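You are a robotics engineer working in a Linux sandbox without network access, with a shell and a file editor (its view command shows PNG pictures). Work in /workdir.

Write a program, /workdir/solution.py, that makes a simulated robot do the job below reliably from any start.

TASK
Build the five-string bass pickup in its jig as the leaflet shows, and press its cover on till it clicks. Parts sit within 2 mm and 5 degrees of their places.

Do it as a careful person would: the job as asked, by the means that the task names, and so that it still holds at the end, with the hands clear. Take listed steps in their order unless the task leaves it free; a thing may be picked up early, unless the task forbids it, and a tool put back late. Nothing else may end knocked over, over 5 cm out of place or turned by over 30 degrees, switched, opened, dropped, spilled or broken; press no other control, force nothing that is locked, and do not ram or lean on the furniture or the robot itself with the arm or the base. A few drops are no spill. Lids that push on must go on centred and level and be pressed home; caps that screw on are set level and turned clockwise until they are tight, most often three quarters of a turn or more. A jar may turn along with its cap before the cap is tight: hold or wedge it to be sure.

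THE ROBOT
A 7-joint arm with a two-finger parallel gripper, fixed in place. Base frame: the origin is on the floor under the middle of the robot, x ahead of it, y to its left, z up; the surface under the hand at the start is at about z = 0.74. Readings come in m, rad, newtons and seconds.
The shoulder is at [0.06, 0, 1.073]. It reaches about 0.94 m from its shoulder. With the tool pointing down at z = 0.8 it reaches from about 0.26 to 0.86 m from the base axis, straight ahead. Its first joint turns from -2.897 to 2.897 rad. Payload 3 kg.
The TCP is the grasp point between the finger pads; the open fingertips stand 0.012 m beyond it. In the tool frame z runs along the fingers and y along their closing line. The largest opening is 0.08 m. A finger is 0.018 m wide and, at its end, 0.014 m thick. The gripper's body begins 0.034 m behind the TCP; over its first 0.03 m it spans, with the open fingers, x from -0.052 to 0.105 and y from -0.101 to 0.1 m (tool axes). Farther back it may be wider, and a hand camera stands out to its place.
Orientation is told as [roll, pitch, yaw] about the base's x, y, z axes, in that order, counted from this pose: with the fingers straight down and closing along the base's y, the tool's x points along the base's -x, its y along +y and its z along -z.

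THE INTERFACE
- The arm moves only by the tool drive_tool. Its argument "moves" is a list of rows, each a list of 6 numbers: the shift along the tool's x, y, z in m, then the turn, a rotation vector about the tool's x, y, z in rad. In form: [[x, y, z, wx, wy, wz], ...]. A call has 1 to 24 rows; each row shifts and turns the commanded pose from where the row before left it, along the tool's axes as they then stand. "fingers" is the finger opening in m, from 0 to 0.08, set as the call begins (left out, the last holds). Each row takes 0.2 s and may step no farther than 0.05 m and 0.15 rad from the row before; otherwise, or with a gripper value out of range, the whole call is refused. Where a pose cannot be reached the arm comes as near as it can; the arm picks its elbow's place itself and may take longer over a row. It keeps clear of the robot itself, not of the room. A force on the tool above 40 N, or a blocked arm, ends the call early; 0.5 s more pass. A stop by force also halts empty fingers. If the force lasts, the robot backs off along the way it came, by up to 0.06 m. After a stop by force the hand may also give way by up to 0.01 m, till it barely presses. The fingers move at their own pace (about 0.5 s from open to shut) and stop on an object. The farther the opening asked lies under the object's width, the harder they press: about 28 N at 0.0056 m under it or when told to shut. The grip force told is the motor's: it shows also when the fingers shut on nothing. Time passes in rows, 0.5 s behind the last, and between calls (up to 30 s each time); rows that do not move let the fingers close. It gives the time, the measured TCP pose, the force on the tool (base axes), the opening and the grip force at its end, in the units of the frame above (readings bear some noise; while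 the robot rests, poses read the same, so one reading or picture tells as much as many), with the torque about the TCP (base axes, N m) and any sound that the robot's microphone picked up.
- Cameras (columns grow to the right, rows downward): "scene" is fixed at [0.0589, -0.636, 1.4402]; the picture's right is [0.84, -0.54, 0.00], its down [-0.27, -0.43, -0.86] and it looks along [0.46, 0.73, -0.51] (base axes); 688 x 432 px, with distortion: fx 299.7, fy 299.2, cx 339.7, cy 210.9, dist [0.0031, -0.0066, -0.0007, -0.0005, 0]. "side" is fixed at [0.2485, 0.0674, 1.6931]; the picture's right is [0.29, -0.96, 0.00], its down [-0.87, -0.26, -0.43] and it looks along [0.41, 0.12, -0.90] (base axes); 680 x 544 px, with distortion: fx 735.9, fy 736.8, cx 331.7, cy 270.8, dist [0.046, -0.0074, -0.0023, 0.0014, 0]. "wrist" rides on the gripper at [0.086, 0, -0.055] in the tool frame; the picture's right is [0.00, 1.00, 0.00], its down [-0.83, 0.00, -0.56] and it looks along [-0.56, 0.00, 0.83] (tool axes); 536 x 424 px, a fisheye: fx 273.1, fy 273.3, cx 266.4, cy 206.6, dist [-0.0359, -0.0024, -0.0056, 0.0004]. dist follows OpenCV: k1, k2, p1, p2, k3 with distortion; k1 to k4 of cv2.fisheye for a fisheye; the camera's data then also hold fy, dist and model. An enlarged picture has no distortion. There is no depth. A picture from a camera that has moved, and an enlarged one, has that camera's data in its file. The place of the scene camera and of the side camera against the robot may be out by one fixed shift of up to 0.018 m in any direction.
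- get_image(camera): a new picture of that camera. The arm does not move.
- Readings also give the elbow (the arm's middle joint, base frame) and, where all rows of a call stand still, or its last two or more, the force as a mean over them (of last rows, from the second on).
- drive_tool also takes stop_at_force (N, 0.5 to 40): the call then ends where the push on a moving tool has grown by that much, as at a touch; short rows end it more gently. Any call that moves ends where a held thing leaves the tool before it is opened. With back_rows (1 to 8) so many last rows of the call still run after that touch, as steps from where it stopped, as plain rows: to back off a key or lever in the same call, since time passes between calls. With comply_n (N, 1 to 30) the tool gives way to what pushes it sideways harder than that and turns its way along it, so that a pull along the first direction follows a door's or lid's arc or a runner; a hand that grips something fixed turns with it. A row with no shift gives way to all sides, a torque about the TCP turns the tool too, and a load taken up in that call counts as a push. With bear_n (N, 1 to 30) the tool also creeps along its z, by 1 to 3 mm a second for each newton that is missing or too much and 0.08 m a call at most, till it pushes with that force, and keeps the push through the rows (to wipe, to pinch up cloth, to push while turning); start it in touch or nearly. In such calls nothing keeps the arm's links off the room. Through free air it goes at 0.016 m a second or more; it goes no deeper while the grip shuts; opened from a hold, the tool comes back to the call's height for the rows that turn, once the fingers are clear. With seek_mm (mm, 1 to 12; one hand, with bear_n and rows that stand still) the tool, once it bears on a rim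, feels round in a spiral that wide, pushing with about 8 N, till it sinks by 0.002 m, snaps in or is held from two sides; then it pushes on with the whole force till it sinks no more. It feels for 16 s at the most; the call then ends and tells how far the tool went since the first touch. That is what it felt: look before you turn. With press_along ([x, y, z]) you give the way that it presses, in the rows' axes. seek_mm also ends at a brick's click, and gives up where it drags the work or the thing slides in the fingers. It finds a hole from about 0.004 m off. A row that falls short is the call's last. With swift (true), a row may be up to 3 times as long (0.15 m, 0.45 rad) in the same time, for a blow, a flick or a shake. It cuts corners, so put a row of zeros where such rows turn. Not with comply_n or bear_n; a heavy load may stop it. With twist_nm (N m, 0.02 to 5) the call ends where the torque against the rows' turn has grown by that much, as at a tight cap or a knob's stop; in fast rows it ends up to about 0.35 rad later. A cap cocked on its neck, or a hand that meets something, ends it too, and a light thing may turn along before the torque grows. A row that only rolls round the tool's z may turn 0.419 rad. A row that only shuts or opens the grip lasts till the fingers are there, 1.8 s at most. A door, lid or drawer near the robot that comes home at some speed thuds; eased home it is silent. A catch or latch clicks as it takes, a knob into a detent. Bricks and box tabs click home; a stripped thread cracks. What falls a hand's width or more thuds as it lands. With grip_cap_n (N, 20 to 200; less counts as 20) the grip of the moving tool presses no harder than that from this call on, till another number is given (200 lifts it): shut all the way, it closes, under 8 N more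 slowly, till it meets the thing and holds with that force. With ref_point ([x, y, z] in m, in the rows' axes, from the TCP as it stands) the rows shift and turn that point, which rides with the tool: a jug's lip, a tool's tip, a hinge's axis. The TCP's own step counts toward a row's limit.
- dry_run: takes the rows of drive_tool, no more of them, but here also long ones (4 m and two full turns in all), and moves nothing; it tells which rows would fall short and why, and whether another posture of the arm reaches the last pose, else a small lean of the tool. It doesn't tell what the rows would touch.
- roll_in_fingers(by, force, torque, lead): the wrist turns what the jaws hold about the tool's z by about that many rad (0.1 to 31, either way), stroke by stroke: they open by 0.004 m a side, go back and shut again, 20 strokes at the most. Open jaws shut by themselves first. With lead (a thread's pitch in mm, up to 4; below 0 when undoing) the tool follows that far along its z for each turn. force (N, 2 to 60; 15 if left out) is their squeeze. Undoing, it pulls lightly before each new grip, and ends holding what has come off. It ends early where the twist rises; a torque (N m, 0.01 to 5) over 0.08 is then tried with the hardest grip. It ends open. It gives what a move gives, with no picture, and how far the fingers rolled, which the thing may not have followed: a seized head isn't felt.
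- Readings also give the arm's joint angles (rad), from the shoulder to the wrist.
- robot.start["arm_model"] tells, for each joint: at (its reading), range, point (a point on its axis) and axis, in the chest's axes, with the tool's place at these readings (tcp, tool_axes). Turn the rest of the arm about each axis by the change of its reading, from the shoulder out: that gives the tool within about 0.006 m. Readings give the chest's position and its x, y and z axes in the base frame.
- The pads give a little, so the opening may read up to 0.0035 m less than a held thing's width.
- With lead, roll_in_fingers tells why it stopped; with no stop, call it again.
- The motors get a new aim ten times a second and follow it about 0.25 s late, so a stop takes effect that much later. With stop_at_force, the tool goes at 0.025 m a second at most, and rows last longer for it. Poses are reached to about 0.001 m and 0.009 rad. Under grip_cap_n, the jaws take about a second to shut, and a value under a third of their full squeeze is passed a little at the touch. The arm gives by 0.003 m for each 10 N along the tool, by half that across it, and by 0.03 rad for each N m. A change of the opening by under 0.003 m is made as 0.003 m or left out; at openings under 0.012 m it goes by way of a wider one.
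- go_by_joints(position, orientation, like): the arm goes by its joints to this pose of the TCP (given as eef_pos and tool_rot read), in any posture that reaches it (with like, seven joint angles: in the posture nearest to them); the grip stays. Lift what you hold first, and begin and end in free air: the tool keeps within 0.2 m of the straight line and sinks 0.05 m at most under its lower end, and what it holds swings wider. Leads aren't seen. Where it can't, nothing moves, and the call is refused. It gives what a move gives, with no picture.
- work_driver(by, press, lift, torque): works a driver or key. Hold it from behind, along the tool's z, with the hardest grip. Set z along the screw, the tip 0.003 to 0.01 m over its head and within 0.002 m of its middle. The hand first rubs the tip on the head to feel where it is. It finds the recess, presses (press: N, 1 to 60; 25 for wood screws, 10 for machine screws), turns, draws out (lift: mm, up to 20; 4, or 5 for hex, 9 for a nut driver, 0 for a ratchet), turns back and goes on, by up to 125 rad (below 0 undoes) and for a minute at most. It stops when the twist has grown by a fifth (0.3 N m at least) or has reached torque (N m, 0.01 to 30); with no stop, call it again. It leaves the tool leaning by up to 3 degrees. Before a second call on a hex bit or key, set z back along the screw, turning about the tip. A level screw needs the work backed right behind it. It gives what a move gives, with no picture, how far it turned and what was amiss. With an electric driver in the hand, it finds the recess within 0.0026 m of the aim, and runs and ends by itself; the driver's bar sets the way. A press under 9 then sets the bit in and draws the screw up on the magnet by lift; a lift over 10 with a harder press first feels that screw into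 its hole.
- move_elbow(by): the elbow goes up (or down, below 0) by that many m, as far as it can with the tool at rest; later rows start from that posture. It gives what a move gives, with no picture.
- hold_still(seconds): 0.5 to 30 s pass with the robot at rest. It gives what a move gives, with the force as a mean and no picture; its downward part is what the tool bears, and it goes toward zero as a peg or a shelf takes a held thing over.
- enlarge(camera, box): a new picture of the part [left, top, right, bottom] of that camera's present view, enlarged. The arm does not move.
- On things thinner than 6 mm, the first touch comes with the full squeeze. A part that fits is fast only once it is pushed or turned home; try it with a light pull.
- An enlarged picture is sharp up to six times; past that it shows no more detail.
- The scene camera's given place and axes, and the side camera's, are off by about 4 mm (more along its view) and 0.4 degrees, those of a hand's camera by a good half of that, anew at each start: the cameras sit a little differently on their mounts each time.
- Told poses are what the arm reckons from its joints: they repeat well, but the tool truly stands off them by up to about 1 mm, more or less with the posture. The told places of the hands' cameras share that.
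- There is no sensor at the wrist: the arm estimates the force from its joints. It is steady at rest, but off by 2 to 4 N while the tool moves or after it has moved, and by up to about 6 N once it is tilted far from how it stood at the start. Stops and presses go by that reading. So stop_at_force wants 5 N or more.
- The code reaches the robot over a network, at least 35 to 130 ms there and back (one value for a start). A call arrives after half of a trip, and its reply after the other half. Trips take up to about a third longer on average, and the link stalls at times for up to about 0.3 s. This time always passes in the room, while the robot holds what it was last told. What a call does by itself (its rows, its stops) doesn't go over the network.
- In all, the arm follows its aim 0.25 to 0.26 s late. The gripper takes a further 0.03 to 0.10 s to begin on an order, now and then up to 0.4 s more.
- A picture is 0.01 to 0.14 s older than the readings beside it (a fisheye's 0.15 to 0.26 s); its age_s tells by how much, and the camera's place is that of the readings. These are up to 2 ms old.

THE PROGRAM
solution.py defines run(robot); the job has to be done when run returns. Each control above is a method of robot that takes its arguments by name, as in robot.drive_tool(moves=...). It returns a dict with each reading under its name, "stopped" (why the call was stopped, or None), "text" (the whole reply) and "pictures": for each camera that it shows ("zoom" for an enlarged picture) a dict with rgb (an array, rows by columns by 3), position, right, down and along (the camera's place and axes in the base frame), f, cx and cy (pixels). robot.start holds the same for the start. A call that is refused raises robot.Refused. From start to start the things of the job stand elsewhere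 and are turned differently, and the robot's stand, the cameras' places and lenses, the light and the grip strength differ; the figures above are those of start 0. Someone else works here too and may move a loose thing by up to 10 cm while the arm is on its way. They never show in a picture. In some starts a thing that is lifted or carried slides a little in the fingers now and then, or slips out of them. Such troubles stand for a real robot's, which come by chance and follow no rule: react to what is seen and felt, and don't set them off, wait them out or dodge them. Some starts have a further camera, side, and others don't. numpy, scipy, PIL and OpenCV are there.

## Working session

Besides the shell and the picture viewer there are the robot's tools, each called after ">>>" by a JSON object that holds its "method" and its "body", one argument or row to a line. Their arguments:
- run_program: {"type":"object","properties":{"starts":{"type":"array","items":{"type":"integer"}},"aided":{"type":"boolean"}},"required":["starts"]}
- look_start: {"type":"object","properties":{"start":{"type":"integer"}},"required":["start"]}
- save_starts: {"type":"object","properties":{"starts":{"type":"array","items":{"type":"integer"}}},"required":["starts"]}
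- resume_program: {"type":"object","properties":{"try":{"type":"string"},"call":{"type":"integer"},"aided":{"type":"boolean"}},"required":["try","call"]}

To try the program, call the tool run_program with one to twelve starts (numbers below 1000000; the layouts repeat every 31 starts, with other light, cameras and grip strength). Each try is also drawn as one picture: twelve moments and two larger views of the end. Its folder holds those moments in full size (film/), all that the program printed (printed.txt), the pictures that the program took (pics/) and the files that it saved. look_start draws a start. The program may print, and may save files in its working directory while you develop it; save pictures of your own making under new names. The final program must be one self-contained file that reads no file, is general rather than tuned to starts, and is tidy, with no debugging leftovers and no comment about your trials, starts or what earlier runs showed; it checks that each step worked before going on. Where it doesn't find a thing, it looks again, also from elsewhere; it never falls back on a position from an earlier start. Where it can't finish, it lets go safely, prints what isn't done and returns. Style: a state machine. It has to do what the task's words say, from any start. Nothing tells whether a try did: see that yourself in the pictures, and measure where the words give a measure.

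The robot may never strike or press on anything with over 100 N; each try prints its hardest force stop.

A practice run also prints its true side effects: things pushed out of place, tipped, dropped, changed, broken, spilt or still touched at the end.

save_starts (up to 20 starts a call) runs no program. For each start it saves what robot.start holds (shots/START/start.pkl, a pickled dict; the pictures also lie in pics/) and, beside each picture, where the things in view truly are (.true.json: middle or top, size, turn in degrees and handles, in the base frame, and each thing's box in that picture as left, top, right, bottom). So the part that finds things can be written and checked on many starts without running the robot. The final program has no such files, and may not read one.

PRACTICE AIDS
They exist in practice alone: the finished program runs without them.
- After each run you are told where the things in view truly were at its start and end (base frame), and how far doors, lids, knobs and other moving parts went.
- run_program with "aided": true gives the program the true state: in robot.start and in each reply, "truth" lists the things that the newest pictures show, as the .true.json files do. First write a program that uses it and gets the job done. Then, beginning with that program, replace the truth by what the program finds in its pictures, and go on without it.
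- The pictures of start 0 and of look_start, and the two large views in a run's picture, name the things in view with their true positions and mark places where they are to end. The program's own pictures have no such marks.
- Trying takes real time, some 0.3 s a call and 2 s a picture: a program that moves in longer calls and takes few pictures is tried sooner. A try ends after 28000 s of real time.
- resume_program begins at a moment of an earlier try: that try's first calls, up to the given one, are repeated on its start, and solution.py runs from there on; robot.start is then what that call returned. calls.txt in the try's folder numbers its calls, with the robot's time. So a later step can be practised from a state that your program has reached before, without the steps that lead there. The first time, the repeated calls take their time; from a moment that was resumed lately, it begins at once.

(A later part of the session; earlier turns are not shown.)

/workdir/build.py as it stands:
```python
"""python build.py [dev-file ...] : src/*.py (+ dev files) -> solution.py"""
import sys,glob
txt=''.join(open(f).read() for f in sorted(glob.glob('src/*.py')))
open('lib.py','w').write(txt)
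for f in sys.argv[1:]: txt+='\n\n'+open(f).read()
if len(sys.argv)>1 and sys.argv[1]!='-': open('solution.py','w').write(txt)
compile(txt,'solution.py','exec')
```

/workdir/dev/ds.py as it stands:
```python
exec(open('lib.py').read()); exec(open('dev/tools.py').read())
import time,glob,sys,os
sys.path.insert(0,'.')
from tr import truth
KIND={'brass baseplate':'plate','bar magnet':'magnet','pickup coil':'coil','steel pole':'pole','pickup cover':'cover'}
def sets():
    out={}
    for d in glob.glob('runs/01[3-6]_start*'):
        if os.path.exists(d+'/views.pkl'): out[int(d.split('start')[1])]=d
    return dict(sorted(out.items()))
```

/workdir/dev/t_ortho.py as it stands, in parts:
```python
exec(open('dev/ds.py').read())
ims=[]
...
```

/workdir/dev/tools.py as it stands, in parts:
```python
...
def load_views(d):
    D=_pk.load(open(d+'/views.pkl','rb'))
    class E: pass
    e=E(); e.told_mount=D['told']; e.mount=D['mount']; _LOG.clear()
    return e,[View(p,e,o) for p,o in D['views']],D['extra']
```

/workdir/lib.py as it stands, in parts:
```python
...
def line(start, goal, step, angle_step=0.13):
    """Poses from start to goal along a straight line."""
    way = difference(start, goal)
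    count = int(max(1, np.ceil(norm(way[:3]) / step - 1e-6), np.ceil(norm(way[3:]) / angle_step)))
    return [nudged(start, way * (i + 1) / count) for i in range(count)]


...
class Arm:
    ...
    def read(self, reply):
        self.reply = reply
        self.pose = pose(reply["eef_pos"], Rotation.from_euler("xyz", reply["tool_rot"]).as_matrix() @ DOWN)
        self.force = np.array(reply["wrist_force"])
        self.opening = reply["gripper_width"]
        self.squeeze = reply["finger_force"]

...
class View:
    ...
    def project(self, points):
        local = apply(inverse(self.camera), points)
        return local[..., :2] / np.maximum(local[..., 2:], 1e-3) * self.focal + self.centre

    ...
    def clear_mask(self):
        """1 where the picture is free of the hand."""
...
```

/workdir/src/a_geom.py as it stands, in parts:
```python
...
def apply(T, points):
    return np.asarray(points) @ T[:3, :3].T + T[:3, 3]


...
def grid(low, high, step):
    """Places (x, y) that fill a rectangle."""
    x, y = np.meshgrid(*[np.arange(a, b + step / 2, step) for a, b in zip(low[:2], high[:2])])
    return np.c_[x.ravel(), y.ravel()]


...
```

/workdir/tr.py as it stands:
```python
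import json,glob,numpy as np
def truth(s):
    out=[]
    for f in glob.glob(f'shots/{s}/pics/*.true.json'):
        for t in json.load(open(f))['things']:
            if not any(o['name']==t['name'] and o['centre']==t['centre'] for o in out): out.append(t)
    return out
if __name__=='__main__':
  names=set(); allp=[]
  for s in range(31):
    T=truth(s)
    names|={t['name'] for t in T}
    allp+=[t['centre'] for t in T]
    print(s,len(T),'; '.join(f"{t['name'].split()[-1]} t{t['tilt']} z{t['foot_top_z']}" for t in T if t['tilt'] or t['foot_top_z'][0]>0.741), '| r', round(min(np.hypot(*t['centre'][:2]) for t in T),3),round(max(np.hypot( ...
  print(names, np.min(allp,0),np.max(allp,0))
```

View /workdir/start0/pics/000_side.png

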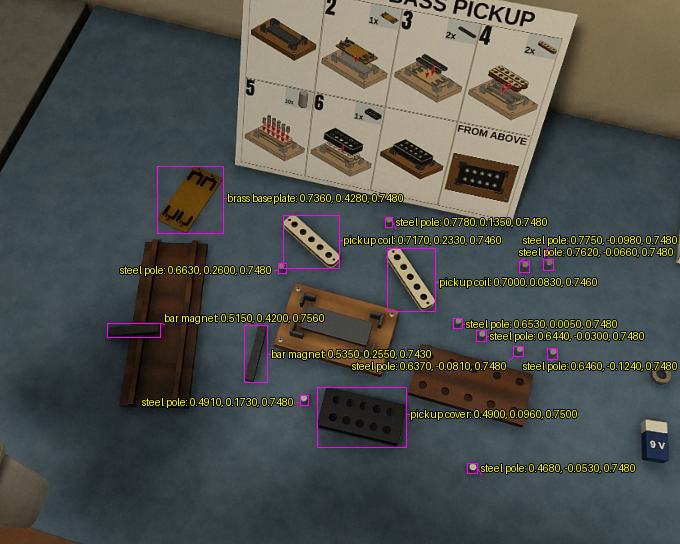

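>>> {"method": "run_program", "body": {
  "starts": [76,77,78,79,80,81,82,83,84,85,86,87]
}}

```text
start 76: the program ran to its end; ended at 61 s after 48 calls; force stops 0; side effects: none; picture: runs/015_start76/film.png
truly, at the start (base frame, m): brass baseplate middle [0.301, 0.73, 0.748], turned 176.0 degrees; bar magnet middle [0.251, 0.579, 0.752], turned 61.0 degrees; pickup coil middle [0.496, 0.661, 0.746], turned -78.0 degrees; bar magnet middle [0.19, 0.5, 0.743], turned 157.0 degrees; pickup coil middle [0.078, 0.741, 0.746], turned 85.0 degrees; steel pole middle [0.387, 0.466, 0.748], turned -125.0 degrees; steel pole middle [0.651, 0.48, 0.748], turned -83.0 degrees; steel pole middle [0.402, 0.517, 0.748], turned 49.0 degrees; steel pole middle [0.657, 0.611, 0.748], turned 56.0 degrees; steel pole middle [0.461, 0.349, 0.748], turned -91.0 degrees; steel pole middle [0.474, 0.751, 0.748], turned 174.0 degrees; steel pole middle [0.323, 0.496, 0.748], turned -29.0 degrees; steel pole middle [0.389, 0.709, 0.748], turned 68.0 degrees; steel pole middle [0.406, 0.385, 0.748], turned 35.0 degrees; steel pole middle [0.38, 0.779, 0.748], turned -106.0 degrees; pickup cover middle [0.599, 0.703, 0.75], turned 67.0 degrees
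truly, at the end (base frame, m): brass baseplate middle [0.301, 0.73, 0.748], turned 176.0 degrees; bar magnet middle [0.251, 0.579, 0.752], turned 61.0 degrees; pickup coil middle [0.496, 0.661, 0.746], turned -78.0 degrees; bar magnet middle [0.19, 0.5, 0.743], turned 157.0 degrees; pickup coil middle [0.078, 0.741, 0.746], turned 85.0 degrees; steel pole middle [0.387, 0.466, 0.748], turned -125.0 degrees; steel pole middle [0.651, 0.48, 0.748], turned -83.0 degrees; steel pole middle [0.402, 0.517, 0.748], turned 49.0 degrees; steel pole middle [0.657, 0.611, 0.748], turned 56.0 degrees; steel pole middle [0.461, 0.349, 0.748], turned -91.0 degrees; steel pole middle [0.474, 0.751, 0.748], turned 174.0 degrees; steel pole middle [0.323, 0.496, 0.748], turned -29.0 degrees; steel pole middle [0.389, 0.709, 0.748], turned 68.0 degrees; steel pole middle [0.406, 0.385, 0.748], turned 35.0 degrees; steel pole middle [0.38, 0.779, 0.748], turned -106.0 degrees; pickup cover middle [0.599, 0.703, 0.75], turned 67.0 degrees
6 [339.88 598.04 740.13] rot [ 0.    0.   -0.09] [-0.36 -2.08 -0.89] [-0.09  0.13 -0.18]

start 77: the program ran to its end; ended at 53 s after 45 calls; force stops 0; side effects: none; picture: runs/015_start77/film.png
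truly, at the start (base frame, m): brass baseplate middle [0.155, 0.624, 0.751], turned -12.0 degrees; bar magnet middle [0.599, 0.491, 0.743], turned -147.0 degrees; pickup coil middle [0.289, 0.458, 0.746], turned 123.0 degrees; bar magnet middle [0.509, 0.625, 0.743], turned 51.0 degrees; pickup coil middle [0.3, 0.755, 0.749], turned 96.0 degrees; steel pole middle [0.412, 0.28, 0.748], turned -12.0 degrees; steel pole middle [0.373, 0.358, 0.748], turned 96.0 degrees; steel pole middle [0.481, 0.328, 0.748], turned -142.0 degrees; steel pole middle [0.429, 0.622, 0.748], turned -170.0 degrees; steel pole middle [0.386, 0.425, 0.748], turned 82.0 degrees; steel pole middle [0.46, 0.356, 0.748], turned 128.0 degrees; steel pole middle [0.316, 0.544, 0.748], turned 131.0 degrees; steel pole middle [0.517, 0.522, 0.748], turned 38.0 degrees; steel pole middle [0.353, 0.313, 0.748], turned -136.0 degrees; steel pole middle [0.416, 0.391, 0.748], turned 44.0 degrees; pickup cover middle [0.739, 0.352, 0.75], turned 79.0 degrees
truly, at the end (base frame, m): brass baseplate middle [0.155, 0.624, 0.751], turned -12.0 degrees; bar magnet middle [0.599, 0.491, 0.743], turned -147.0 degrees; pickup coil middle [0.289, 0.458, 0.746], turned 123.0 degrees; bar magnet middle [0.509, 0.625, 0.743], turned 51.0 degrees; pickup coil middle [0.3, 0.755, 0.749], turned 96.0 degrees; steel pole middle [0.412, 0.28, 0.748], turned -12.0 degrees; steel pole middle [0.373, 0.358, 0.748], turned 96.0 degrees; steel pole middle [0.481, 0.328, 0.748], turned -142.0 degrees; steel pole middle [0.429, 0.622, 0.748], turned -170.0 degrees; steel pole middle [0.386, 0.425, 0.748], turned 82.0 degrees; steel pole middle [0.46, 0.356, 0.748], turned 128.0 degrees; steel pole middle [0.316,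 0.544, 0.748], turned 131.0 degrees; steel pole middle [0.517, 0.522, 0.748], turned 38.0 degrees; steel pole middle [0.353, 0.313, 0.748], turned -136.0 degrees; steel pole middle [0.416, 0.391, 0.748], turned 44.0 degrees; pickup cover middle [0.739, 0.352, 0.75], turned 79.0 degrees
6 [450.93 465.07 740.26] rot [  0.     0.   -44.93] [ 0.71 -1.13 -1.  ] [-0.09 -0.06  0.12]

start 78: the program ran to its end; ended at 61 s after 48 calls; force stops 0; side effects: none; picture: runs/015_start78/film.png
truly, at the start (base frame, m): brass baseplate middle [0.086, 0.461, 0.756], turned 106.0 degrees; bar magnet middle [0.058, 0.572, 0.752], turned 2.0 degrees; pickup coil middle [0.033, 0.636, 0.749], turned -170.0 degrees; bar magnet middle [0.255, 0.523, 0.743], turned 12.0 degrees; pickup coil middle [0.356, 0.715, 0.746], turned 17.0 degrees; steel pole middle [0.391, 0.519, 0.748], turned 149.0 degrees; steel pole middle [0.444, 0.642, 0.748], turned 168.0 degrees; steel pole middle [0.342, 0.503, 0.748], turned 121.0 degrees; steel pole middle [0.457, 0.715, 0.748], turned -40.0 degrees; steel pole middle [0.456, 0.582, 0.748], turned -133.0 degrees; steel pole middle [0.211, 0.637, 0.748], turned 95.0 degrees; steel pole middle [0.649, 0.582, 0.748], turned 76.0 degrees; steel pole middle [0.354, 0.468, 0.748], turned 87.0 degrees; steel pole middle [0.281, 0.484, 0.748], turned -97.0 degrees; steel pole middle [0.49, 0.519, 0.748], turned 171.0 degrees; pickup cover middle [0.598, 0.674, 0.75], turned 124.0 degrees
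truly, at the end (base frame, m): brass baseplate middle [0.086, 0.461, 0.756], turned 106.0 degrees; bar magnet middle [0.058, 0.572, 0.752], turned 2.0 degrees; pickup coil middle [0.033, 0.636, 0.749], turned -170.0 degrees; bar magnet middle [0.255, 0.523, 0.743], turned 12.0 degrees; pickup coil middle [0.356, 0.715, 0.746], turned 17.0 degrees; steel pole middle [0.391, 0.519, 0.748], turned 149.0 degrees; steel pole middle [0.444, 0.642, 0.748], turned 168.0 degrees; steel pole middle [0.342, 0.503, 0.748], turned 121.0 degrees; steel pole middle [0.457, 0.715, 0.748], turned -40.0 degrees; steel pole middle [0.456, 0.582, 0.748], turned -133.0 degrees; steel pole middle [0.211, 0.637, 0.748], turned 95.0 degrees; steel pole middle [0.649, 0.582, 0.748], turned 76.0 degrees; steel pole middle [0.354, 0.468, 0.748], turned 87.0 degrees; steel pole middle [0.281, 0.484, 0.748], turned -97.0 degrees; steel pole middle [0.49, 0.519, 0.748], turned 171.0 degrees; pickup cover middle [0.598, 0.674, 0.75], turned 124.0 degrees
6 [339.75 597.41 738.7 ] rot [0.   0.   0.06] [-1.94 -0.59 -0.29] [-0.41 -0.11 -0.01]

start 79: the program ran to its end; ended at 55 s after 44 calls; force stops 0; side effects: none; picture: runs/015_start79/film.png
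truly, at the start (base frame, m): brass baseplate middle [0.146, 0.509, 0.756], turned -24.0 degrees; bar magnet middle [0.264, 0.755, 0.743], turned -129.0 degrees; pickup coil middle [0.05, 0.596, 0.759], turned -10.0 degrees; bar magnet middle [0.054, 0.491, 0.743], turned 68.0 degrees; pickup coil middle [0.058, 0.772, 0.757], turned 4.0 degrees; steel pole middle [0.206, 0.69, 0.748], turned 23.0 degrees; steel pole middle [0.517, 0.713, 0.748], turned -178.0 degrees; steel pole middle [0.434, 0.504, 0.748], turned -111.0 degrees; steel pole middle [0.607, 0.595, 0.748], turned -170.0 degrees; steel pole middle [0.382, 0.68, 0.748], turned -65.0 degrees; steel pole middle [0.287, 0.694, 0.748], turned -74.0 degrees; steel pole middle [0.43, 0.713, 0.748], turned -108.0 degrees; steel pole middle [0.508, 0.495, 0.748], turned 107.0 degrees; steel pole middle [0.363, 0.471, 0.748], turned 34.0 degrees; steel pole middle [0.26, 0.503, 0.748], turned 83.0 degrees; pickup cover middle [0.465, 0.655, 0.75], turned 0.0 degrees
truly, at the end (base frame, m): brass baseplate middle [0.146, 0.509, 0.756], turned -24.0 degrees; bar magnet middle [0.264, 0.755, 0.743], turned -129.0 degrees; pickup coil middle [0.05, 0.596, 0.759], turned -10.0 degrees; bar magnet middle [0.054, 0.491, 0.743], turned 68.0 degrees; pickup coil middle [0.058, 0.772, 0.757], turned 4.0 degrees; steel pole middle [0.206, 0.69, 0.748], turned 23.0 degrees; steel pole middle [0.517, 0.713, 0.748], turned -178.0 degrees; steel pole middle [0.434, 0.504, 0.748], turned -111.0 degrees; steel pole middle [0.607, 0.595, 0.748], turned -170.0 degrees; steel pole middle [0.382, 0.68, 0.748], turned -65.0 degrees; steel pole middle [0.287, 0.694, 0.748], turned -74.0 degrees; steel pole middle [0.43,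 0.713, 0.748], turned -108.0 degrees; steel pole middle [0.508, 0.495, 0.748], turned 107.0 degrees; steel pole middle [0.363, 0.471, 0.748], turned 34.0 degrees; steel pole middle [0.26, 0.503, 0.748], turned 83.0 degrees; pickup cover middle [0.465, 0.655, 0.75], turned 0.0 degrees
6 [290.66 598.3  739.93] rot [ 0.    0.   -0.15] [1.75 1.98 5.35] [ 0.11  0.05 -0.05]

start 80: the program ran to its end; ended at 57 s after 46 calls; force stops 0; side effects: none; picture: runs/015_start80/film.png
truly, at the start (base frame, m): brass baseplate middle [0.105, 0.626, 0.763], turned 122.0 degrees; bar magnet middle [0.125, 0.475, 0.743], turned -37.0 degrees; pickup coil middle [0.019, 0.604, 0.746], turned -90.0 degrees; bar magnet middle [0.195, 0.714, 0.743], turned 70.0 degrees; pickup coil middle [0.098, 0.713, 0.761], turned -178.0 degrees; steel pole middle [0.353, 0.675, 0.748], turned 168.0 degrees; steel pole middle [0.483, 0.636, 0.748], turned 24.0 degrees; steel pole middle [0.276, 0.457, 0.748], turned 118.0 degrees; steel pole middle [0.487, 0.733, 0.748], turned -146.0 degrees; steel pole middle [0.308, 0.435, 0.748], turned -18.0 degrees; steel pole middle [0.342, 0.714, 0.748], turned 26.0 degrees; steel pole middle [0.273, 0.679, 0.748], turned 136.0 degrees; steel pole middle [0.389, 0.503, 0.748], turned -159.0 degrees; steel pole middle [0.255, 0.486, 0.748], turned 90.0 degrees; steel pole middle [0.489, 0.701, 0.748], turned 21.0 degrees; pickup cover middle [0.332, 0.776, 0.75], turned -180.0 degrees
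truly, at the end (base frame, m): brass baseplate middle [0.105, 0.626, 0.763], turned 122.0 degrees; bar magnet middle [0.125, 0.475, 0.743], turned -37.0 degrees; pickup coil middle [0.019, 0.604, 0.746], turned -90.0 degrees; bar magnet middle [0.195, 0.714, 0.743], turned 70.0 degrees; pickup coil middle [0.098, 0.713, 0.761], turned -178.0 degrees; steel pole middle [0.353, 0.675, 0.748], turned 168.0 degrees; steel pole middle [0.483, 0.636, 0.748], turned 24.0 degrees; steel pole middle [0.276, 0.457, 0.748], turned 118.0 degrees; steel pole middle [0.487, 0.733, 0.748], turned -146.0 degrees; steel pole middle [0.308, 0.435, 0.748], turned -18.0 degrees; steel pole middle [0.342, 0.714, 0.748], turned 26.0 degrees; steel pole middle [0.273, 0.679, 0.748], turned 136.0 degrees; steel pole middle [0.389, 0.503, 0.748], turned -159.0 degrees; steel pole middle [0.255, 0.486, 0.748], turned 90.0 degrees; steel pole middle [0.489, 0.701, 0.748], turned 21.0 degrees; pickup cover middle [0.332, 0.776, 0.75], turned -180.0 degrees
6 [290.02 597.89 740.58] rot [ 0.    0.   -0.02] [-1.57 -2.33  0.4 ] [-0.27  0.14 -0.11]

start 81: the program ran to its end; ended at 53 s after 44 calls; force stops 0; side effects: none; picture: runs/015_start81/film.png
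truly, at the start (base frame, m): brass baseplate middle [0.485, 0.134, 0.76], turned -79.0 degrees; bar magnet middle [0.71, -0.037, 0.743], turned 0.0 degrees; pickup coil middle [0.488, -0.108, 0.746], turned -31.0 degrees; bar magnet middle [0.802, -0.046, 0.743], turned -103.0 degrees; pickup coil middle [0.489, 0.022, 0.751], turned -178.0 degrees; steel pole middle [0.496, -0.309, 0.748], turned 8.0 degrees; steel pole middle [0.769, -0.156, 0.748], turned 138.0 degrees; steel pole middle [0.802, -0.374, 0.748], turned 71.0 degrees; steel pole middle [0.459, -0.169, 0.748], turned 31.0 degrees; steel pole middle [0.747, -0.314, 0.748], turned -35.0 degrees; steel pole middle [0.408, -0.405, 0.748], turned 172.0 degrees; steel pole middle [0.788, -0.228, 0.748], turned -140.0 degrees; pickup cover middle [0.727, -0.235, 0.75], turned 77.0 degrees; pole holder middle [0.573, -0.33, 0.746], turned -90.0 degrees; block battery middle [0.568, -0.565, 0.749], turned -82.0 degrees
truly, at the end (base frame, m): brass baseplate middle [0.485, 0.134, 0.76], turned -79.0 degrees; bar magnet middle [0.71, -0.037, 0.743], turned 0.0 degrees; pickup coil middle [0.488, -0.108, 0.746], turned -31.0 degrees; bar magnet middle [0.802, -0.046, 0.743], turned -103.0 degrees; pickup coil middle [0.489, 0.022, 0.751], turned -178.0 degrees; steel pole middle [0.496, -0.309, 0.748], turned 8.0 degrees; steel pole middle [0.657, -0.244, 0.748], turned 113.0 degrees; steel pole middle [0.642, -0.287, 0.748], turned -98.0 degrees; steel pole middle [0.769, -0.156, 0.748], turned 138.0 degrees; steel pole middle [0.802, -0.374, 0.748], turned 71.0 degrees; steel pole middle [0.459, -0.169, 0.748], turned 31.0 degrees; steel pole middle [0.747, -0.314, 0.748], turned -35.0 degrees;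 steel pole middle [0.408, -0.405, 0.748], turned 172.0 degrees; steel pole middle [0.788, -0.228, 0.748], turned -140.0 degrees; steel pole middle [0.683, -0.358, 0.748], turned -169.0 degrees; pickup cover middle [0.727, -0.235, 0.75], turned 77.0 degrees
6 [ 597.6  -140.09  739.16] rot [  0.     0.   -90.24] [0.24 0.15 3.38] [-0.05  0.16  0.12]

start 82: the program ran to its end; ended at 56 s after 45 calls; force stops 0; side effects: none; picture: runs/015_start82/film.png
truly, at the start (base frame, m): brass baseplate middle [0.339, 0.518, 0.763], turned 120.0 degrees; bar magnet middle [0.523, 0.626, 0.743], turned -177.0 degrees; pickup coil middle [0.564, 0.385, 0.746], turned -41.0 degrees; bar magnet middle [0.421, 0.568, 0.752], turned -75.0 degrees; pickup coil middle [0.408, 0.763, 0.755], turned 94.0 degrees; steel pole middle [0.319, 0.381, 0.748], turned 60.0 degrees; steel pole middle [0.493, 0.574, 0.748], turned -80.0 degrees; steel pole middle [0.323, 0.346, 0.748], turned 29.0 degrees; steel pole middle [0.543, 0.517, 0.748], turned 59.0 degrees; steel pole middle [0.597, 0.42, 0.748], turned 35.0 degrees; steel pole middle [0.264, 0.356, 0.748], turned 83.0 degrees; steel pole middle [0.562, 0.091, 0.748], turned 175.0 degrees; steel pole middle [0.441, 0.326, 0.748], turned 150.0 degrees; steel pole middle [0.668, 0.281, 0.748], turned -80.0 degrees; steel pole middle [0.366, 0.358, 0.748], turned 134.0 degrees; pickup cover middle [0.685, 0.44, 0.75], turned 0.0 degrees
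truly, at the end (base frame, m): brass baseplate middle [0.339, 0.518, 0.763], turned 120.0 degrees; bar magnet middle [0.523, 0.626, 0.743], turned -177.0 degrees; pickup coil middle [0.564, 0.385, 0.746], turned -41.0 degrees; bar magnet middle [0.421, 0.568, 0.752], turned -75.0 degrees; pickup coil middle [0.408, 0.763, 0.755], turned 94.0 degrees; steel pole middle [0.319, 0.381, 0.748], turned 60.0 degrees; steel pole middle [0.493, 0.574, 0.748], turned -80.0 degrees; steel pole middle [0.323, 0.346, 0.748], turned 29.0 degrees; steel pole middle [0.543, 0.517, 0.748], turned 59.0 degrees; steel pole middle [0.597, 0.42, 0.748], turned 35.0 degrees; steel pole middle [0.264, 0.356, 0.748], turned 83.0 degrees; steel pole middle [0.562, 0.091, 0.748], turned 175.0 degrees; steel pole middle [0.441, 0.326, 0.748], turned 150.0 degrees; steel pole middle [0.668, 0.281, 0.748], turned -80.0 degrees; steel pole middle [0.366, 0.358, 0.748], turned 134.0 degrees; pickup cover middle [0.685, 0.44, 0.75], turned 0.0 degrees
6 [450.82 466.07 740.12] rot [  0.    0.  -44.7] [-3.58  0.71  3.83] [ 0.02  0.03 -0.  ]

start 83: the program ran to its end; ended at 53 s after 44 calls; force stops 0; side effects: none; picture: runs/015_start83/film.png
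truly, at the start (base frame, m): brass baseplate middle [0.539, -0.054, 0.76], turned -67.0 degrees; bar magnet middle [0.496, -0.207, 0.743], turned -143.0 degrees; pickup coil middle [0.666, 0.065, 0.746], turned 173.0 degrees; bar magnet middle [0.687, -0.068, 0.743], turned -5.0 degrees; pickup coil middle [0.784, 0.033, 0.751], turned 126.0 degrees; steel pole middle [0.643, -0.303, 0.748], turned 167.0 degrees; steel pole middle [0.409, -0.213, 0.748], turned 56.0 degrees; steel pole middle [0.684, -0.47, 0.748], turned 27.0 degrees; steel pole middle [0.457, -0.136, 0.748], turned 62.0 degrees; steel pole middle [0.475, -0.541, 0.748], turned -12.0 degrees; steel pole middle [0.555, -0.516, 0.748], turned -156.0 degrees; steel pole middle [0.742, -0.421, 0.748], turned -46.0 degrees; steel pole middle [0.67, -0.391, 0.748], turned 114.0 degrees; steel pole middle [0.67, -0.328, 0.748], turned -97.0 degrees; steel pole middle [0.679, -0.277, 0.748], turned -144.0 degrees; pickup cover middle [0.744, -0.132, 0.75], turned -149.0 degrees
truly, at the end (base frame, m): brass baseplate middle [0.539, -0.054, 0.76], turned -67.0 degrees; bar magnet middle [0.496, -0.207, 0.743], turned -143.0 degrees; pickup coil middle [0.666, 0.065, 0.746], turned 173.0 degrees; bar magnet middle [0.687, -0.068, 0.743], turned -5.0 degrees; pickup coil middle [0.784, 0.033, 0.751], turned 126.0 degrees; steel pole middle [0.643, -0.303, 0.748], turned 167.0 degrees; steel pole middle [0.409, -0.213, 0.748], turned 56.0 degrees; steel pole middle [0.684, -0.47, 0.748], turned 27.0 degrees; steel pole middle [0.457, -0.136, 0.748], turned 62.0 degrees; steel pole middle [0.475, -0.541, 0.748], turned -12.0 degrees; steel pole middle [0.555, -0.516, 0.748], turned -156.0 degrees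; steel pole middle [0.742, -0.421, 0.748], turned -46.0 degrees; steel pole middle [0.67, -0.391, 0.748], turned 114.0 degrees; steel pole middle [0.67, -0.328, 0.748], turned -97.0 degrees; steel pole middle [0.679, -0.277, 0.748], turned -144.0 degrees; pickup cover middle [0.744, -0.132, 0.75], turned -149.0 degrees
6 [ 598.49 -190.68  739.05] rot [  0.     0.   -90.18] [ 1.18 -0.79  2.95] [ 0.07  0.14 -0.39]

start 84: the program ran to its end; ended at 60 s after 48 calls; force stops 0; side effects: none; picture: runs/015_start84/film.png
truly, at the start (base frame, m): brass baseplate middle [0.458, 0.409, 0.763], turned -94.0 degrees; bar magnet middle [0.481, 0.574, 0.743], turned 53.0 degrees; pickup coil middle [0.673, 0.378, 0.746], turned 161.0 degrees; bar magnet middle [0.788, 0.363, 0.743], turned -159.0 degrees; pickup coil middle [0.527, 0.509, 0.761], turned 165.0 degrees; steel pole middle [0.492, 0.204, 0.748], turned -157.0 degrees; steel pole middle [0.454, 0.254, 0.748], turned -64.0 degrees; steel pole middle [0.486, 0.309, 0.748], turned -79.0 degrees; steel pole middle [0.51, 0.285, 0.748], turned 61.0 degrees; steel pole middle [0.82, 0.205, 0.748], turned -108.0 degrees; steel pole middle [0.621, 0.486, 0.748], turned 21.0 degrees; steel pole middle [0.568, 0.424, 0.748], turned -106.0 degrees; steel pole middle [0.815, 0.163, 0.748], turned -37.0 degrees; steel pole middle [0.634, 0.445, 0.748], turned 122.0 degrees; steel pole middle [0.758, 0.048, 0.748], turned -19.0 degrees; pickup cover middle [0.916, 0.229, 0.75], turned -61.0 degrees
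truly, at the end (base frame, m): brass baseplate middle [0.458, 0.409, 0.763], turned -94.0 degrees; bar magnet middle [0.481, 0.574, 0.743], turned 53.0 degrees; pickup coil middle [0.673, 0.378, 0.746], turned 161.0 degrees; bar magnet middle [0.788, 0.363, 0.743], turned -159.0 degrees; pickup coil middle [0.527, 0.509, 0.761], turned 165.0 degrees; steel pole middle [0.492, 0.204, 0.748], turned -157.0 degrees; steel pole middle [0.454, 0.254, 0.748], turned -64.0 degrees; steel pole middle [0.486, 0.309, 0.748], turned -79.0 degrees; steel pole middle [0.51, 0.285, 0.748], turned 61.0 degrees; steel pole middle [0.82, 0.205, 0.748], turned -108.0 degrees; steel pole middle [0.621, 0.486, 0.748], turned 21.0 degrees; steel pole middle [0.568, 0.424, 0.748], turned -106.0 degrees; steel pole middle [0.815, 0.163, 0.748], turned -37.0 degrees; steel pole middle [0.634, 0.445, 0.748], turned 122.0 degrees; steel pole middle [0.758, 0.048, 0.748], turned -19.0 degrees; pickup cover middle [0.916, 0.229, 0.75], turned -61.0 degrees
6 [592.37 323.96 740.05] rot [  0.    0.  -44.9] [ 0.95  0.14 -3.65] [-0.14 -0.11 -0.06]

start 85: the program ran to its end; ended at 53 s after 44 calls; force stops 0; side effects: none; picture: runs/015_start85/film.png
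truly, at the start (base frame, m): brass baseplate middle [0.422, 0.49, 0.758], turned 139.0 degrees; bar magnet middle [0.349, 0.41, 0.743], turned -164.0 degrees; pickup coil middle [0.621, 0.482, 0.746], turned -124.0 degrees; bar magnet middle [0.648, 0.256, 0.757], turned -105.0 degrees; pickup coil middle [0.504, 0.627, 0.746], turned 64.0 degrees; steel pole middle [0.361, 0.303, 0.748], turned 143.0 degrees; steel pole middle [0.686, 0.346, 0.748], turned -103.0 degrees; steel pole middle [0.692, 0.401, 0.748], turned -55.0 degrees; steel pole middle [0.716, 0.305, 0.748], turned -82.0 degrees; steel pole middle [0.827, 0.249, 0.748], turned 127.0 degrees; steel pole middle [0.735, 0.37, 0.748], turned -46.0 degrees; steel pole middle [0.78, 0.304, 0.748], turned 88.0 degrees; steel pole middle [0.547, 0.224, 0.748], turned 175.0 degrees; steel pole middle [0.515, 0.281, 0.748], turned 141.0 degrees; steel pole middle [0.795, 0.364, 0.748], turned -25.0 degrees; pickup cover middle [0.459, 0.168, 0.75], turned -58.0 degrees
truly, at the end (base frame, m): brass baseplate middle [0.422, 0.49, 0.758], turned 139.0 degrees; bar magnet middle [0.349, 0.41, 0.743], turned -164.0 degrees; pickup coil middle [0.621, 0.482, 0.746], turned -124.0 degrees; bar magnet middle [0.648, 0.256, 0.757], turned -105.0 degrees; pickup coil middle [0.504, 0.627, 0.746], turned 64.0 degrees; steel pole middle [0.361, 0.303, 0.748], turned 143.0 degrees; steel pole middle [0.686, 0.346, 0.748], turned -103.0 degrees; steel pole middle [0.692, 0.401, 0.748], turned -55.0 degrees; steel pole middle [0.716, 0.305, 0.748], turned -82.0 degrees; steel pole middle [0.827, 0.249, 0.748], turned 127.0 degrees; steel pole middle [0.735, 0.37, 0.748], turned -46.0 degrees; steel pole middle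 [0.78, 0.304, 0.748], turned 88.0 degrees; steel pole middle [0.547, 0.224, 0.748], turned 175.0 degrees; steel pole middle [0.515, 0.281, 0.748], turned 141.0 degrees; steel pole middle [0.795, 0.364, 0.748], turned -25.0 degrees; pickup cover middle [0.459, 0.168, 0.75], turned -58.0 degrees
6 [592.65 323.03 741.46] rot [  0.     0.   -44.87] [ 0.41 -1.65  1.25] [ 0.09 -0.34  0.01]

start 86: the program ran to its end; ended at 54 s after 45 calls; force stops 0; side effects: none; picture: runs/015_start86/film.png
truly, at the start (base frame, m): brass baseplate middle [0.506, 0.231, 0.748], turned -47.0 degrees; bar magnet middle [0.517, 0.361, 0.743], turned -139.0 degrees; pickup coil middle [0.789, 0.277, 0.746], turned 25.0 degrees; bar magnet middle [0.646, 0.11, 0.757], turned -83.0 degrees; pickup coil middle [0.704, 0.422, 0.757], turned 8.0 degrees; steel pole middle [0.561, 0.309, 0.748], turned 153.0 degrees; steel pole middle [0.747, 0.028, 0.748], turned 152.0 degrees; steel pole middle [0.77, 0.152, 0.748], turned -17.0 degrees; steel pole middle [0.7, 0.345, 0.748], turned -35.0 degrees; steel pole middle [0.785, 0.224, 0.748], turned 59.0 degrees; steel pole middle [0.614, 0.319, 0.748], turned 159.0 degrees; steel pole middle [0.667, 0.351, 0.748], turned -156.0 degrees; steel pole middle [0.742, 0.13, 0.748], turned -147.0 degrees; steel pole middle [0.539, 0.115, 0.748], turned 38.0 degrees; steel pole middle [0.57, 0.119, 0.748], turned 155.0 degrees; pickup cover middle [0.853, -0.027, 0.75], turned -162.0 degrees
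truly, at the end (base frame, m): brass baseplate middle [0.506, 0.231, 0.748], turned -47.0 degrees; bar magnet middle [0.517, 0.361, 0.743], turned -139.0 degrees; pickup coil middle [0.789, 0.277, 0.746], turned 25.0 degrees; bar magnet middle [0.646, 0.11, 0.757], turned -83.0 degrees; pickup coil middle [0.704, 0.422, 0.757], turned 8.0 degrees; steel pole middle [0.561, 0.309, 0.748], turned 153.0 degrees; steel pole middle [0.747, 0.028, 0.748], turned 152.0 degrees; steel pole middle [0.77, 0.152, 0.748], turned -17.0 degrees; steel pole middle [0.7, 0.345, 0.748], turned -35.0 degrees; steel pole middle [0.785, 0.224, 0.748], turned 59.0 degrees; steel pole middle [0.614, 0.319, 0.748], turned 159.0 degrees; steel pole middle [0.667, 0.351, 0.748], turned -156.0 degrees; steel pole middle [0.742, 0.13, 0.748], turned -147.0 degrees; steel pole middle [0.539, 0.115, 0.748], turned 38.0 degrees; steel pole middle [0.57, 0.119, 0.748], turned 155.0 degrees; pickup cover middle [0.853, -0.027, 0.75], turned -162.0 degrees
6 [647.38 210.66 739.88] rot [  0.   0. -90.] [-0.38  1.45 -5.34] [-0.04 -0.22  0.01]

start 87: the program ran to its end; ended at 55 s after 44 calls; force stops 0; side effects: none; picture: runs/015_start87/film.png
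truly, at the start (base frame, m): brass baseplate middle [0.624, 0.053, 0.757], turned 0.0 degrees; bar magnet middle [0.778, -0.024, 0.746], turned 94.0 degrees; pickup coil middle [0.685, -0.064, 0.746], turned -169.0 degrees; bar magnet middle [0.544, -0.188, 0.755], turned -139.0 degrees; pickup coil middle [0.683, -0.228, 0.754], turned -32.0 degrees; steel pole middle [0.52, -0.263, 0.748], turned -70.0 degrees; steel pole middle [0.644, -0.489, 0.748], turned 144.0 degrees; steel pole middle [0.398, -0.153, 0.748], turned 5.0 degrees; steel pole middle [0.539, -0.349, 0.756], turned 22.0 degrees; steel pole middle [0.448, -0.335, 0.748], turned 136.0 degrees; steel pole middle [0.443, -0.172, 0.748], turned 102.0 degrees; steel pole middle [0.48, -0.13, 0.748], turned 114.0 degrees; steel pole middle [0.697, -0.285, 0.748], turned 114.0 degrees; steel pole middle [0.688, -0.154, 0.748], turned -90.0 degrees; steel pole middle [0.555, -0.093, 0.748], turned 19.0 degrees; pickup cover middle [0.711, -0.386, 0.75], turned 88.0 degrees
truly, at the end (base frame, m): brass baseplate middle [0.624, 0.053, 0.757], turned 0.0 degrees; bar magnet middle [0.778, -0.024, 0.746], turned 94.0 degrees; pickup coil middle [0.685, -0.064, 0.746], turned -169.0 degrees; bar magnet middle [0.544, -0.188, 0.755], turned -139.0 degrees; pickup coil middle [0.683, -0.228, 0.754], turned -32.0 degrees; steel pole middle [0.52, -0.263, 0.748], turned -70.0 degrees; steel pole middle [0.644, -0.489, 0.748], turned 144.0 degrees; steel pole middle [0.398, -0.153, 0.748], turned 5.0 degrees; steel pole middle [0.539, -0.349, 0.756], turned 22.0 degrees; steel pole middle [0.448, -0.335, 0.748], turned 136.0 degrees; steel pole middle [0.443, -0.172, 0.748], turned 102.0 degrees; steel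 pole middle [0.48, -0.13, 0.748], turned 114.0 degrees; steel pole middle [0.697, -0.285, 0.748], turned 114.0 degrees; steel pole middle [0.688, -0.154, 0.748], turned -90.0 degrees; steel pole middle [0.555, -0.093, 0.748], turned 19.0 degrees; pickup cover middle [0.711, -0.386, 0.75], turned 88.0 degrees
6 [ 597.15 -190.07  739.22] rot [  0.     0.   -90.12] [-1.71 -0.29 -0.79] [-0.07 -0.16 -0.09]
```

>>> {"method": "run_program", "body": {
  "starts": [88,89,90,91,92]
}}

```text
start 88: the program ran to its end; ended at 57 s after 45 calls; force stops 0; side effects: none; picture: runs/016_start88/film.png
truly, at the start (base frame, m): brass baseplate middle [0.335, 0.469, 0.757], turned 21.0 degrees; bar magnet middle [0.241, 0.517, 0.743], turned -86.0 degrees; pickup coil middle [0.524, 0.5, 0.746], turned 140.0 degrees; bar magnet middle [0.428, 0.334, 0.743], turned 101.0 degrees; pickup coil middle [0.451, 0.776, 0.746], turned 17.0 degrees; steel pole middle [0.56, 0.144, 0.748], turned -1.0 degrees; steel pole middle [0.63, 0.379, 0.748], turned 36.0 degrees; steel pole middle [0.542, 0.213, 0.748], turned 155.0 degrees; steel pole middle [0.706, 0.256, 0.748], turned -57.0 degrees; steel pole middle [0.392, 0.42, 0.748], turned 156.0 degrees; steel pole middle [0.558, 0.535, 0.748], turned -37.0 degrees; steel pole middle [0.534, 0.553, 0.748], turned 100.0 degrees; steel pole middle [0.511, 0.59, 0.748], turned 124.0 degrees; steel pole middle [0.365, 0.217, 0.748], turned -3.0 degrees; steel pole middle [0.578, 0.444, 0.748], turned -61.0 degrees; pickup cover middle [0.738, 0.341, 0.75], turned -34.0 degrees
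truly, at the end (base frame, m): brass baseplate middle [0.335, 0.469, 0.757], turned 21.0 degrees; bar magnet middle [0.241, 0.517, 0.743], turned -86.0 degrees; pickup coil middle [0.524, 0.5, 0.746], turned 140.0 degrees; bar magnet middle [0.428, 0.334, 0.743], turned 101.0 degrees; pickup coil middle [0.451, 0.776, 0.746], turned 17.0 degrees; steel pole middle [0.56, 0.144, 0.748], turned -1.0 degrees; steel pole middle [0.63, 0.379, 0.748], turned 36.0 degrees; steel pole middle [0.542, 0.213, 0.748], turned 155.0 degrees; steel pole middle [0.706, 0.256, 0.748], turned -57.0 degrees; steel pole middle [0.392, 0.42, 0.748], turned 156.0 degrees; steel pole middle [0.558, 0.535, 0.748], turned -37.0 degrees; steel pole middle [0.534, 0.553, 0.748], turned 100.0 degrees; steel pole middle [0.511, 0.59, 0.748], turned 124.0 degrees; steel pole middle [0.365, 0.217, 0.748], turned -3.0 degrees; steel pole middle [0.578, 0.444, 0.748], turned -61.0 degrees; pickup cover middle [0.738, 0.341, 0.75], turned -34.0 degrees
6 [452.   464.47 740.5 ] rot [  0.     0.   -45.03] [ 3.96  0.14 -0.47] [-0.13 -0.05  0.18]

start 89: the program ran to its end; ended at 52 s after 44 calls; force stops 0; side effects: none; picture: runs/016_start89/film.png
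truly, at the start (base frame, m): brass baseplate middle [0.61, 0.038, 0.748], turned -3.0 degrees; bar magnet middle [0.548, -0.118, 0.752], turned -150.0 degrees; pickup coil middle [0.75, -0.069, 0.761], turned 106.0 degrees; bar magnet middle [0.54, -0.248, 0.754], turned -31.0 degrees; pickup coil middle [0.577, -0.063, 0.756], turned 179.0 degrees; steel pole middle [0.668, -0.42, 0.748], turned -128.0 degrees; steel pole middle [0.663, -0.272, 0.748], turned 4.0 degrees; steel pole middle [0.667, -0.521, 0.748], turned 31.0 degrees; steel pole middle [0.686, -0.167, 0.748], turned 97.0 degrees; steel pole middle [0.463, -0.371, 0.748], turned 111.0 degrees; steel pole middle [0.505, -0.194, 0.748], turned -125.0 degrees; steel pole middle [0.601, -0.411, 0.756], turned -129.0 degrees; steel pole middle [0.422, -0.316, 0.748], turned -169.0 degrees; steel pole middle [0.492, -0.299, 0.748], turned 24.0 degrees; steel pole middle [0.645, -0.372, 0.748], turned 152.0 degrees; pickup cover middle [0.733, -0.273, 0.75], turned 87.0 degrees
truly, at the end (base frame, m): brass baseplate middle [0.61, 0.038, 0.748], turned -3.0 degrees; bar magnet middle [0.548, -0.118, 0.752], turned -150.0 degrees; pickup coil middle [0.75, -0.069, 0.761], turned 106.0 degrees; bar magnet middle [0.54, -0.248, 0.754], turned -31.0 degrees; pickup coil middle [0.577, -0.063, 0.756], turned 179.0 degrees; steel pole middle [0.668, -0.42, 0.748], turned -128.0 degrees; steel pole middle [0.663, -0.272, 0.748], turned 4.0 degrees; steel pole middle [0.667, -0.521, 0.748], turned 31.0 degrees; steel pole middle [0.686, -0.167, 0.748], turned 97.0 degrees; steel pole middle [0.463, -0.371, 0.748], turned 111.0 degrees; steel pole middle [0.505, -0.194, 0.748], turned -125.0 degrees; steel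 pole middle [0.601, -0.411, 0.756], turned -129.0 degrees; steel pole middle [0.422, -0.316, 0.748], turned -169.0 degrees; steel pole middle [0.492, -0.299, 0.748], turned 24.0 degrees; steel pole middle [0.645, -0.372, 0.748], turned 152.0 degrees; pickup cover middle [0.733, -0.273, 0.75], turned 87.0 degrees
6 [ 598.17 -240.21  740.5 ] rot [  0.     0.   -90.02] [ 0.51 -0.68 -2.58] [-0.08 -0.05  0.04]

start 90: the program ran to its end; ended at 58 s after 45 calls; force stops 0; side effects: none; picture: runs/016_start90/film.png
truly, at the start (base frame, m): brass baseplate middle [0.271, 0.536, 0.755], turned 142.0 degrees; bar magnet middle [0.134, 0.617, 0.743], turned -170.0 degrees; pickup coil middle [0.534, 0.572, 0.746], turned -138.0 degrees; bar magnet middle [0.488, 0.497, 0.743], turned 101.0 degrees; pickup coil middle [0.484, 0.596, 0.746], turned 48.0 degrees; steel pole middle [0.378, 0.644, 0.748], turned 50.0 degrees; steel pole middle [0.425, 0.668, 0.748], turned 165.0 degrees; steel pole middle [0.608, 0.267, 0.748], turned 51.0 degrees; steel pole middle [0.424, 0.361, 0.748], turned -99.0 degrees; steel pole middle [0.596, 0.58, 0.748], turned -146.0 degrees; steel pole middle [0.314, 0.422, 0.748], turned 84.0 degrees; steel pole middle [0.528, 0.512, 0.748], turned -102.0 degrees; steel pole middle [0.342, 0.468, 0.748], turned -173.0 degrees; steel pole middle [0.263, 0.375, 0.748], turned -85.0 degrees; steel pole middle [0.615, 0.352, 0.748], turned -16.0 degrees; pickup cover middle [0.633, 0.453, 0.75], turned 99.0 degrees
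truly, at the end (base frame, m): brass baseplate middle [0.271, 0.536, 0.755], turned 142.0 degrees; bar magnet middle [0.134, 0.617, 0.743], turned -170.0 degrees; pickup coil middle [0.534, 0.572, 0.746], turned -138.0 degrees; bar magnet middle [0.488, 0.497, 0.743], turned 101.0 degrees; pickup coil middle [0.484, 0.596, 0.746], turned 48.0 degrees; steel pole middle [0.378, 0.644, 0.748], turned 50.0 degrees; steel pole middle [0.425, 0.668, 0.748], turned 165.0 degrees; steel pole middle [0.608, 0.267, 0.748], turned 51.0 degrees; steel pole middle [0.424, 0.361, 0.748], turned -99.0 degrees; steel pole middle [0.596, 0.58, 0.748], turned -146.0 degrees; steel pole middle [0.314, 0.422, 0.748], turned 84.0 degrees; steel pole middle [0.528, 0.512, 0.748], turned -102.0 degrees; steel pole middle [0.342, 0.468, 0.748], turned -173.0 degrees; steel pole middle [0.263, 0.375, 0.748], turned -85.0 degrees; steel pole middle [0.615, 0.352, 0.748], turned -16.0 degrees; pickup cover middle [0.633, 0.453, 0.75], turned 99.0 degrees
6 [379.44 536.45 739.67] rot [  0.     0.   -44.93] [-1.24 -0.4  -0.94] [0.03 0.2  0.24]

start 91: the program ran to its end; ended at 55 s after 44 calls; force stops 0; side effects: none; picture: runs/016_start91/film.png
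truly, at the start (base frame, m): brass baseplate middle [0.255, 0.555, 0.756], turned -90.0 degrees; bar magnet middle [-0.144, 0.595, 0.752], turned 118.0 degrees; pickup coil middle [0.112, 0.773, 0.746], turned 102.0 degrees; bar magnet middle [0.164, 0.521, 0.743], turned 108.0 degrees; pickup coil middle [-0.186, 0.74, 0.746], turned -119.0 degrees; steel pole middle [0.109, 0.519, 0.748], turned 156.0 degrees; steel pole middle [0.158, 0.724, 0.748], turned 66.0 degrees; steel pole middle [0.212, 0.783, 0.748], turned -15.0 degrees; steel pole middle [0.181, 0.591, 0.748], turned 67.0 degrees; steel pole middle [0.19, 0.737, 0.748], turned -73.0 degrees; steel pole middle [0.022, 0.669, 0.748], turned -107.0 degrees; steel pole middle [-0.029, 0.569, 0.748], turned 163.0 degrees; steel pole middle [0.293, 0.701, 0.748], turned 164.0 degrees; steel pole middle [0.22, 0.712, 0.748], turned -137.0 degrees; steel pole middle [0.11, 0.558, 0.748], turned -135.0 degrees; pickup cover middle [0.479, 0.683, 0.75], turned 71.0 degrees
truly, at the end (base frame, m): brass baseplate middle [0.255, 0.555, 0.756], turned -90.0 degrees; bar magnet middle [-0.144, 0.595, 0.752], turned 118.0 degrees; pickup coil middle [0.112, 0.773, 0.746], turned 102.0 degrees; bar magnet middle [0.164, 0.521, 0.743], turned 108.0 degrees; pickup coil middle [-0.186, 0.74, 0.746], turned -119.0 degrees; steel pole middle [0.109, 0.519, 0.748], turned 156.0 degrees; steel pole middle [0.158, 0.724, 0.748], turned 66.0 degrees; steel pole middle [0.212, 0.783, 0.748], turned -15.0 degrees; steel pole middle [0.181, 0.591, 0.748], turned 67.0 degrees; steel pole middle [0.19, 0.737, 0.748], turned -73.0 degrees; steel pole middle [0.022, 0.669, 0.748], turned -107.0 degrees; steel pole middle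 [-0.029, 0.569, 0.748], turned 163.0 degrees; steel pole middle [0.293, 0.701, 0.748], turned 164.0 degrees; steel pole middle [0.22, 0.712, 0.748], turned -137.0 degrees; steel pole middle [0.11, 0.558, 0.748], turned -135.0 degrees; pickup cover middle [0.479, 0.683, 0.75], turned 71.0 degrees
6 [140.63 648.43 740.88] rot [0.   0.   0.01] [-0.   -1.29  0.95] [-0.06 -0.01 -0.06]

start 92: the program ran to its end; ended at 53 s after 44 calls; force stops 0; side effects: none; picture: runs/016_start92/film.png
truly, at the start (base frame, m): brass baseplate middle [0.155, 0.682, 0.756], turned -33.0 degrees; bar magnet middle [0.089, 0.571, 0.743], turned -79.0 degrees; pickup coil middle [-0.056, 0.596, 0.76], turned 33.0 degrees; bar magnet middle [0.113, 0.495, 0.743], turned -20.0 degrees; pickup coil middle [-0.016, 0.532, 0.761], turned 172.0 degrees; steel pole middle [0.168, 0.442, 0.748], turned 126.0 degrees; steel pole middle [0.285, 0.687, 0.748], turned 176.0 degrees; steel pole middle [0.326, 0.724, 0.748], turned -133.0 degrees; steel pole middle [0.388, 0.462, 0.748], turned 80.0 degrees; steel pole middle [0.5, 0.527, 0.748], turned 160.0 degrees; steel pole middle [0.25, 0.44, 0.748], turned 77.0 degrees; steel pole middle [0.321, 0.469, 0.748], turned -174.0 degrees; steel pole middle [0.381, 0.764, 0.748], turned -22.0 degrees; steel pole middle [0.386, 0.67, 0.748], turned -133.0 degrees; steel pole middle [0.285, 0.655, 0.748], turned -179.0 degrees; pickup cover middle [0.515, 0.676, 0.75], turned -166.0 degrees
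truly, at the end (base frame, m): brass baseplate middle [0.155, 0.682, 0.756], turned -33.0 degrees; bar magnet middle [0.089, 0.571, 0.743], turned -79.0 degrees; pickup coil middle [-0.056, 0.596, 0.76], turned 33.0 degrees; bar magnet middle [0.113, 0.495, 0.743], turned -20.0 degrees; pickup coil middle [-0.016, 0.532, 0.761], turned 172.0 degrees; steel pole middle [0.168, 0.442, 0.748], turned 126.0 degrees; steel pole middle [0.285, 0.687, 0.748], turned 176.0 degrees; steel pole middle [0.326, 0.724, 0.748], turned -133.0 degrees; steel pole middle [0.388, 0.462, 0.748], turned 80.0 degrees; steel pole middle [0.5, 0.527, 0.748], turned 160.0 degrees; steel pole middle [0.25, 0.44, 0.748], turned 77.0 degrees; steel pole middle [0.321, 0.469, 0.748], turned -174.0 degrees; steel pole middle [0.381, 0.764, 0.748], turned -22.0 degrees; steel pole middle [0.386, 0.67, 0.748], turned -133.0 degrees; steel pole middle [0.285, 0.655, 0.748], turned -179.0 degrees; pickup cover middle [0.515, 0.676, 0.75], turned -166.0 degrees
6 [189.87 598.25 740.53] rot [0.   0.   0.14] [-0.43 -0.94  2.66] [ 0.19  0.29 -0.  ]
```

```bash
cd /workdir && python build.py && cat > dev/t_leaf.py <<'E'
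exec(open('dev/ds.py').read())
ims=[]
for s,d in sets().items():
    e,vs,x=load_views(d); J=x['jig']; vs=vs[x['n1']:]
    G=grid([-0.5,0.13],[0.5,0.40],2e-3); w=len(np.unique(G[:,0])); P=apply(J,np.c_[G,0*G[:,0]]); acc=0;n=0
    for v in vs:
        u=v.project(P).reshape(-1,w,2).astype(np.float32); m=cv2.remap(v.clear_mask(),u[...,0],u[...,1],1)[...,None]
        acc=acc+m*cv2.remap(v.rgb,u[...,0],u[...,1],1); n=n+m
    im=np.ascontiguousarray((acc/np.maximum(n,1e-3))[::-1,:,::-1].clip(0,255).astype(np.uint8))
    for d in (0.2,0.25): cv2.line(im,(0,int((0.40-d)/2e-3)),(20,int((0.40-d)/2e-3)),(0,255,0))
    cv2.putText(im,str(s%31),(25,130),0,0.6,(0,255,255),2); ims.append(im)
ims+= [0*im]*2
cv2.imwrite('v/a.png',np.vstack([np.hstack(ims[i:i+3]) for i in range(0,len(ims),3)]))
E
python dev/t_leaf.py
```

```text
(no output)
```

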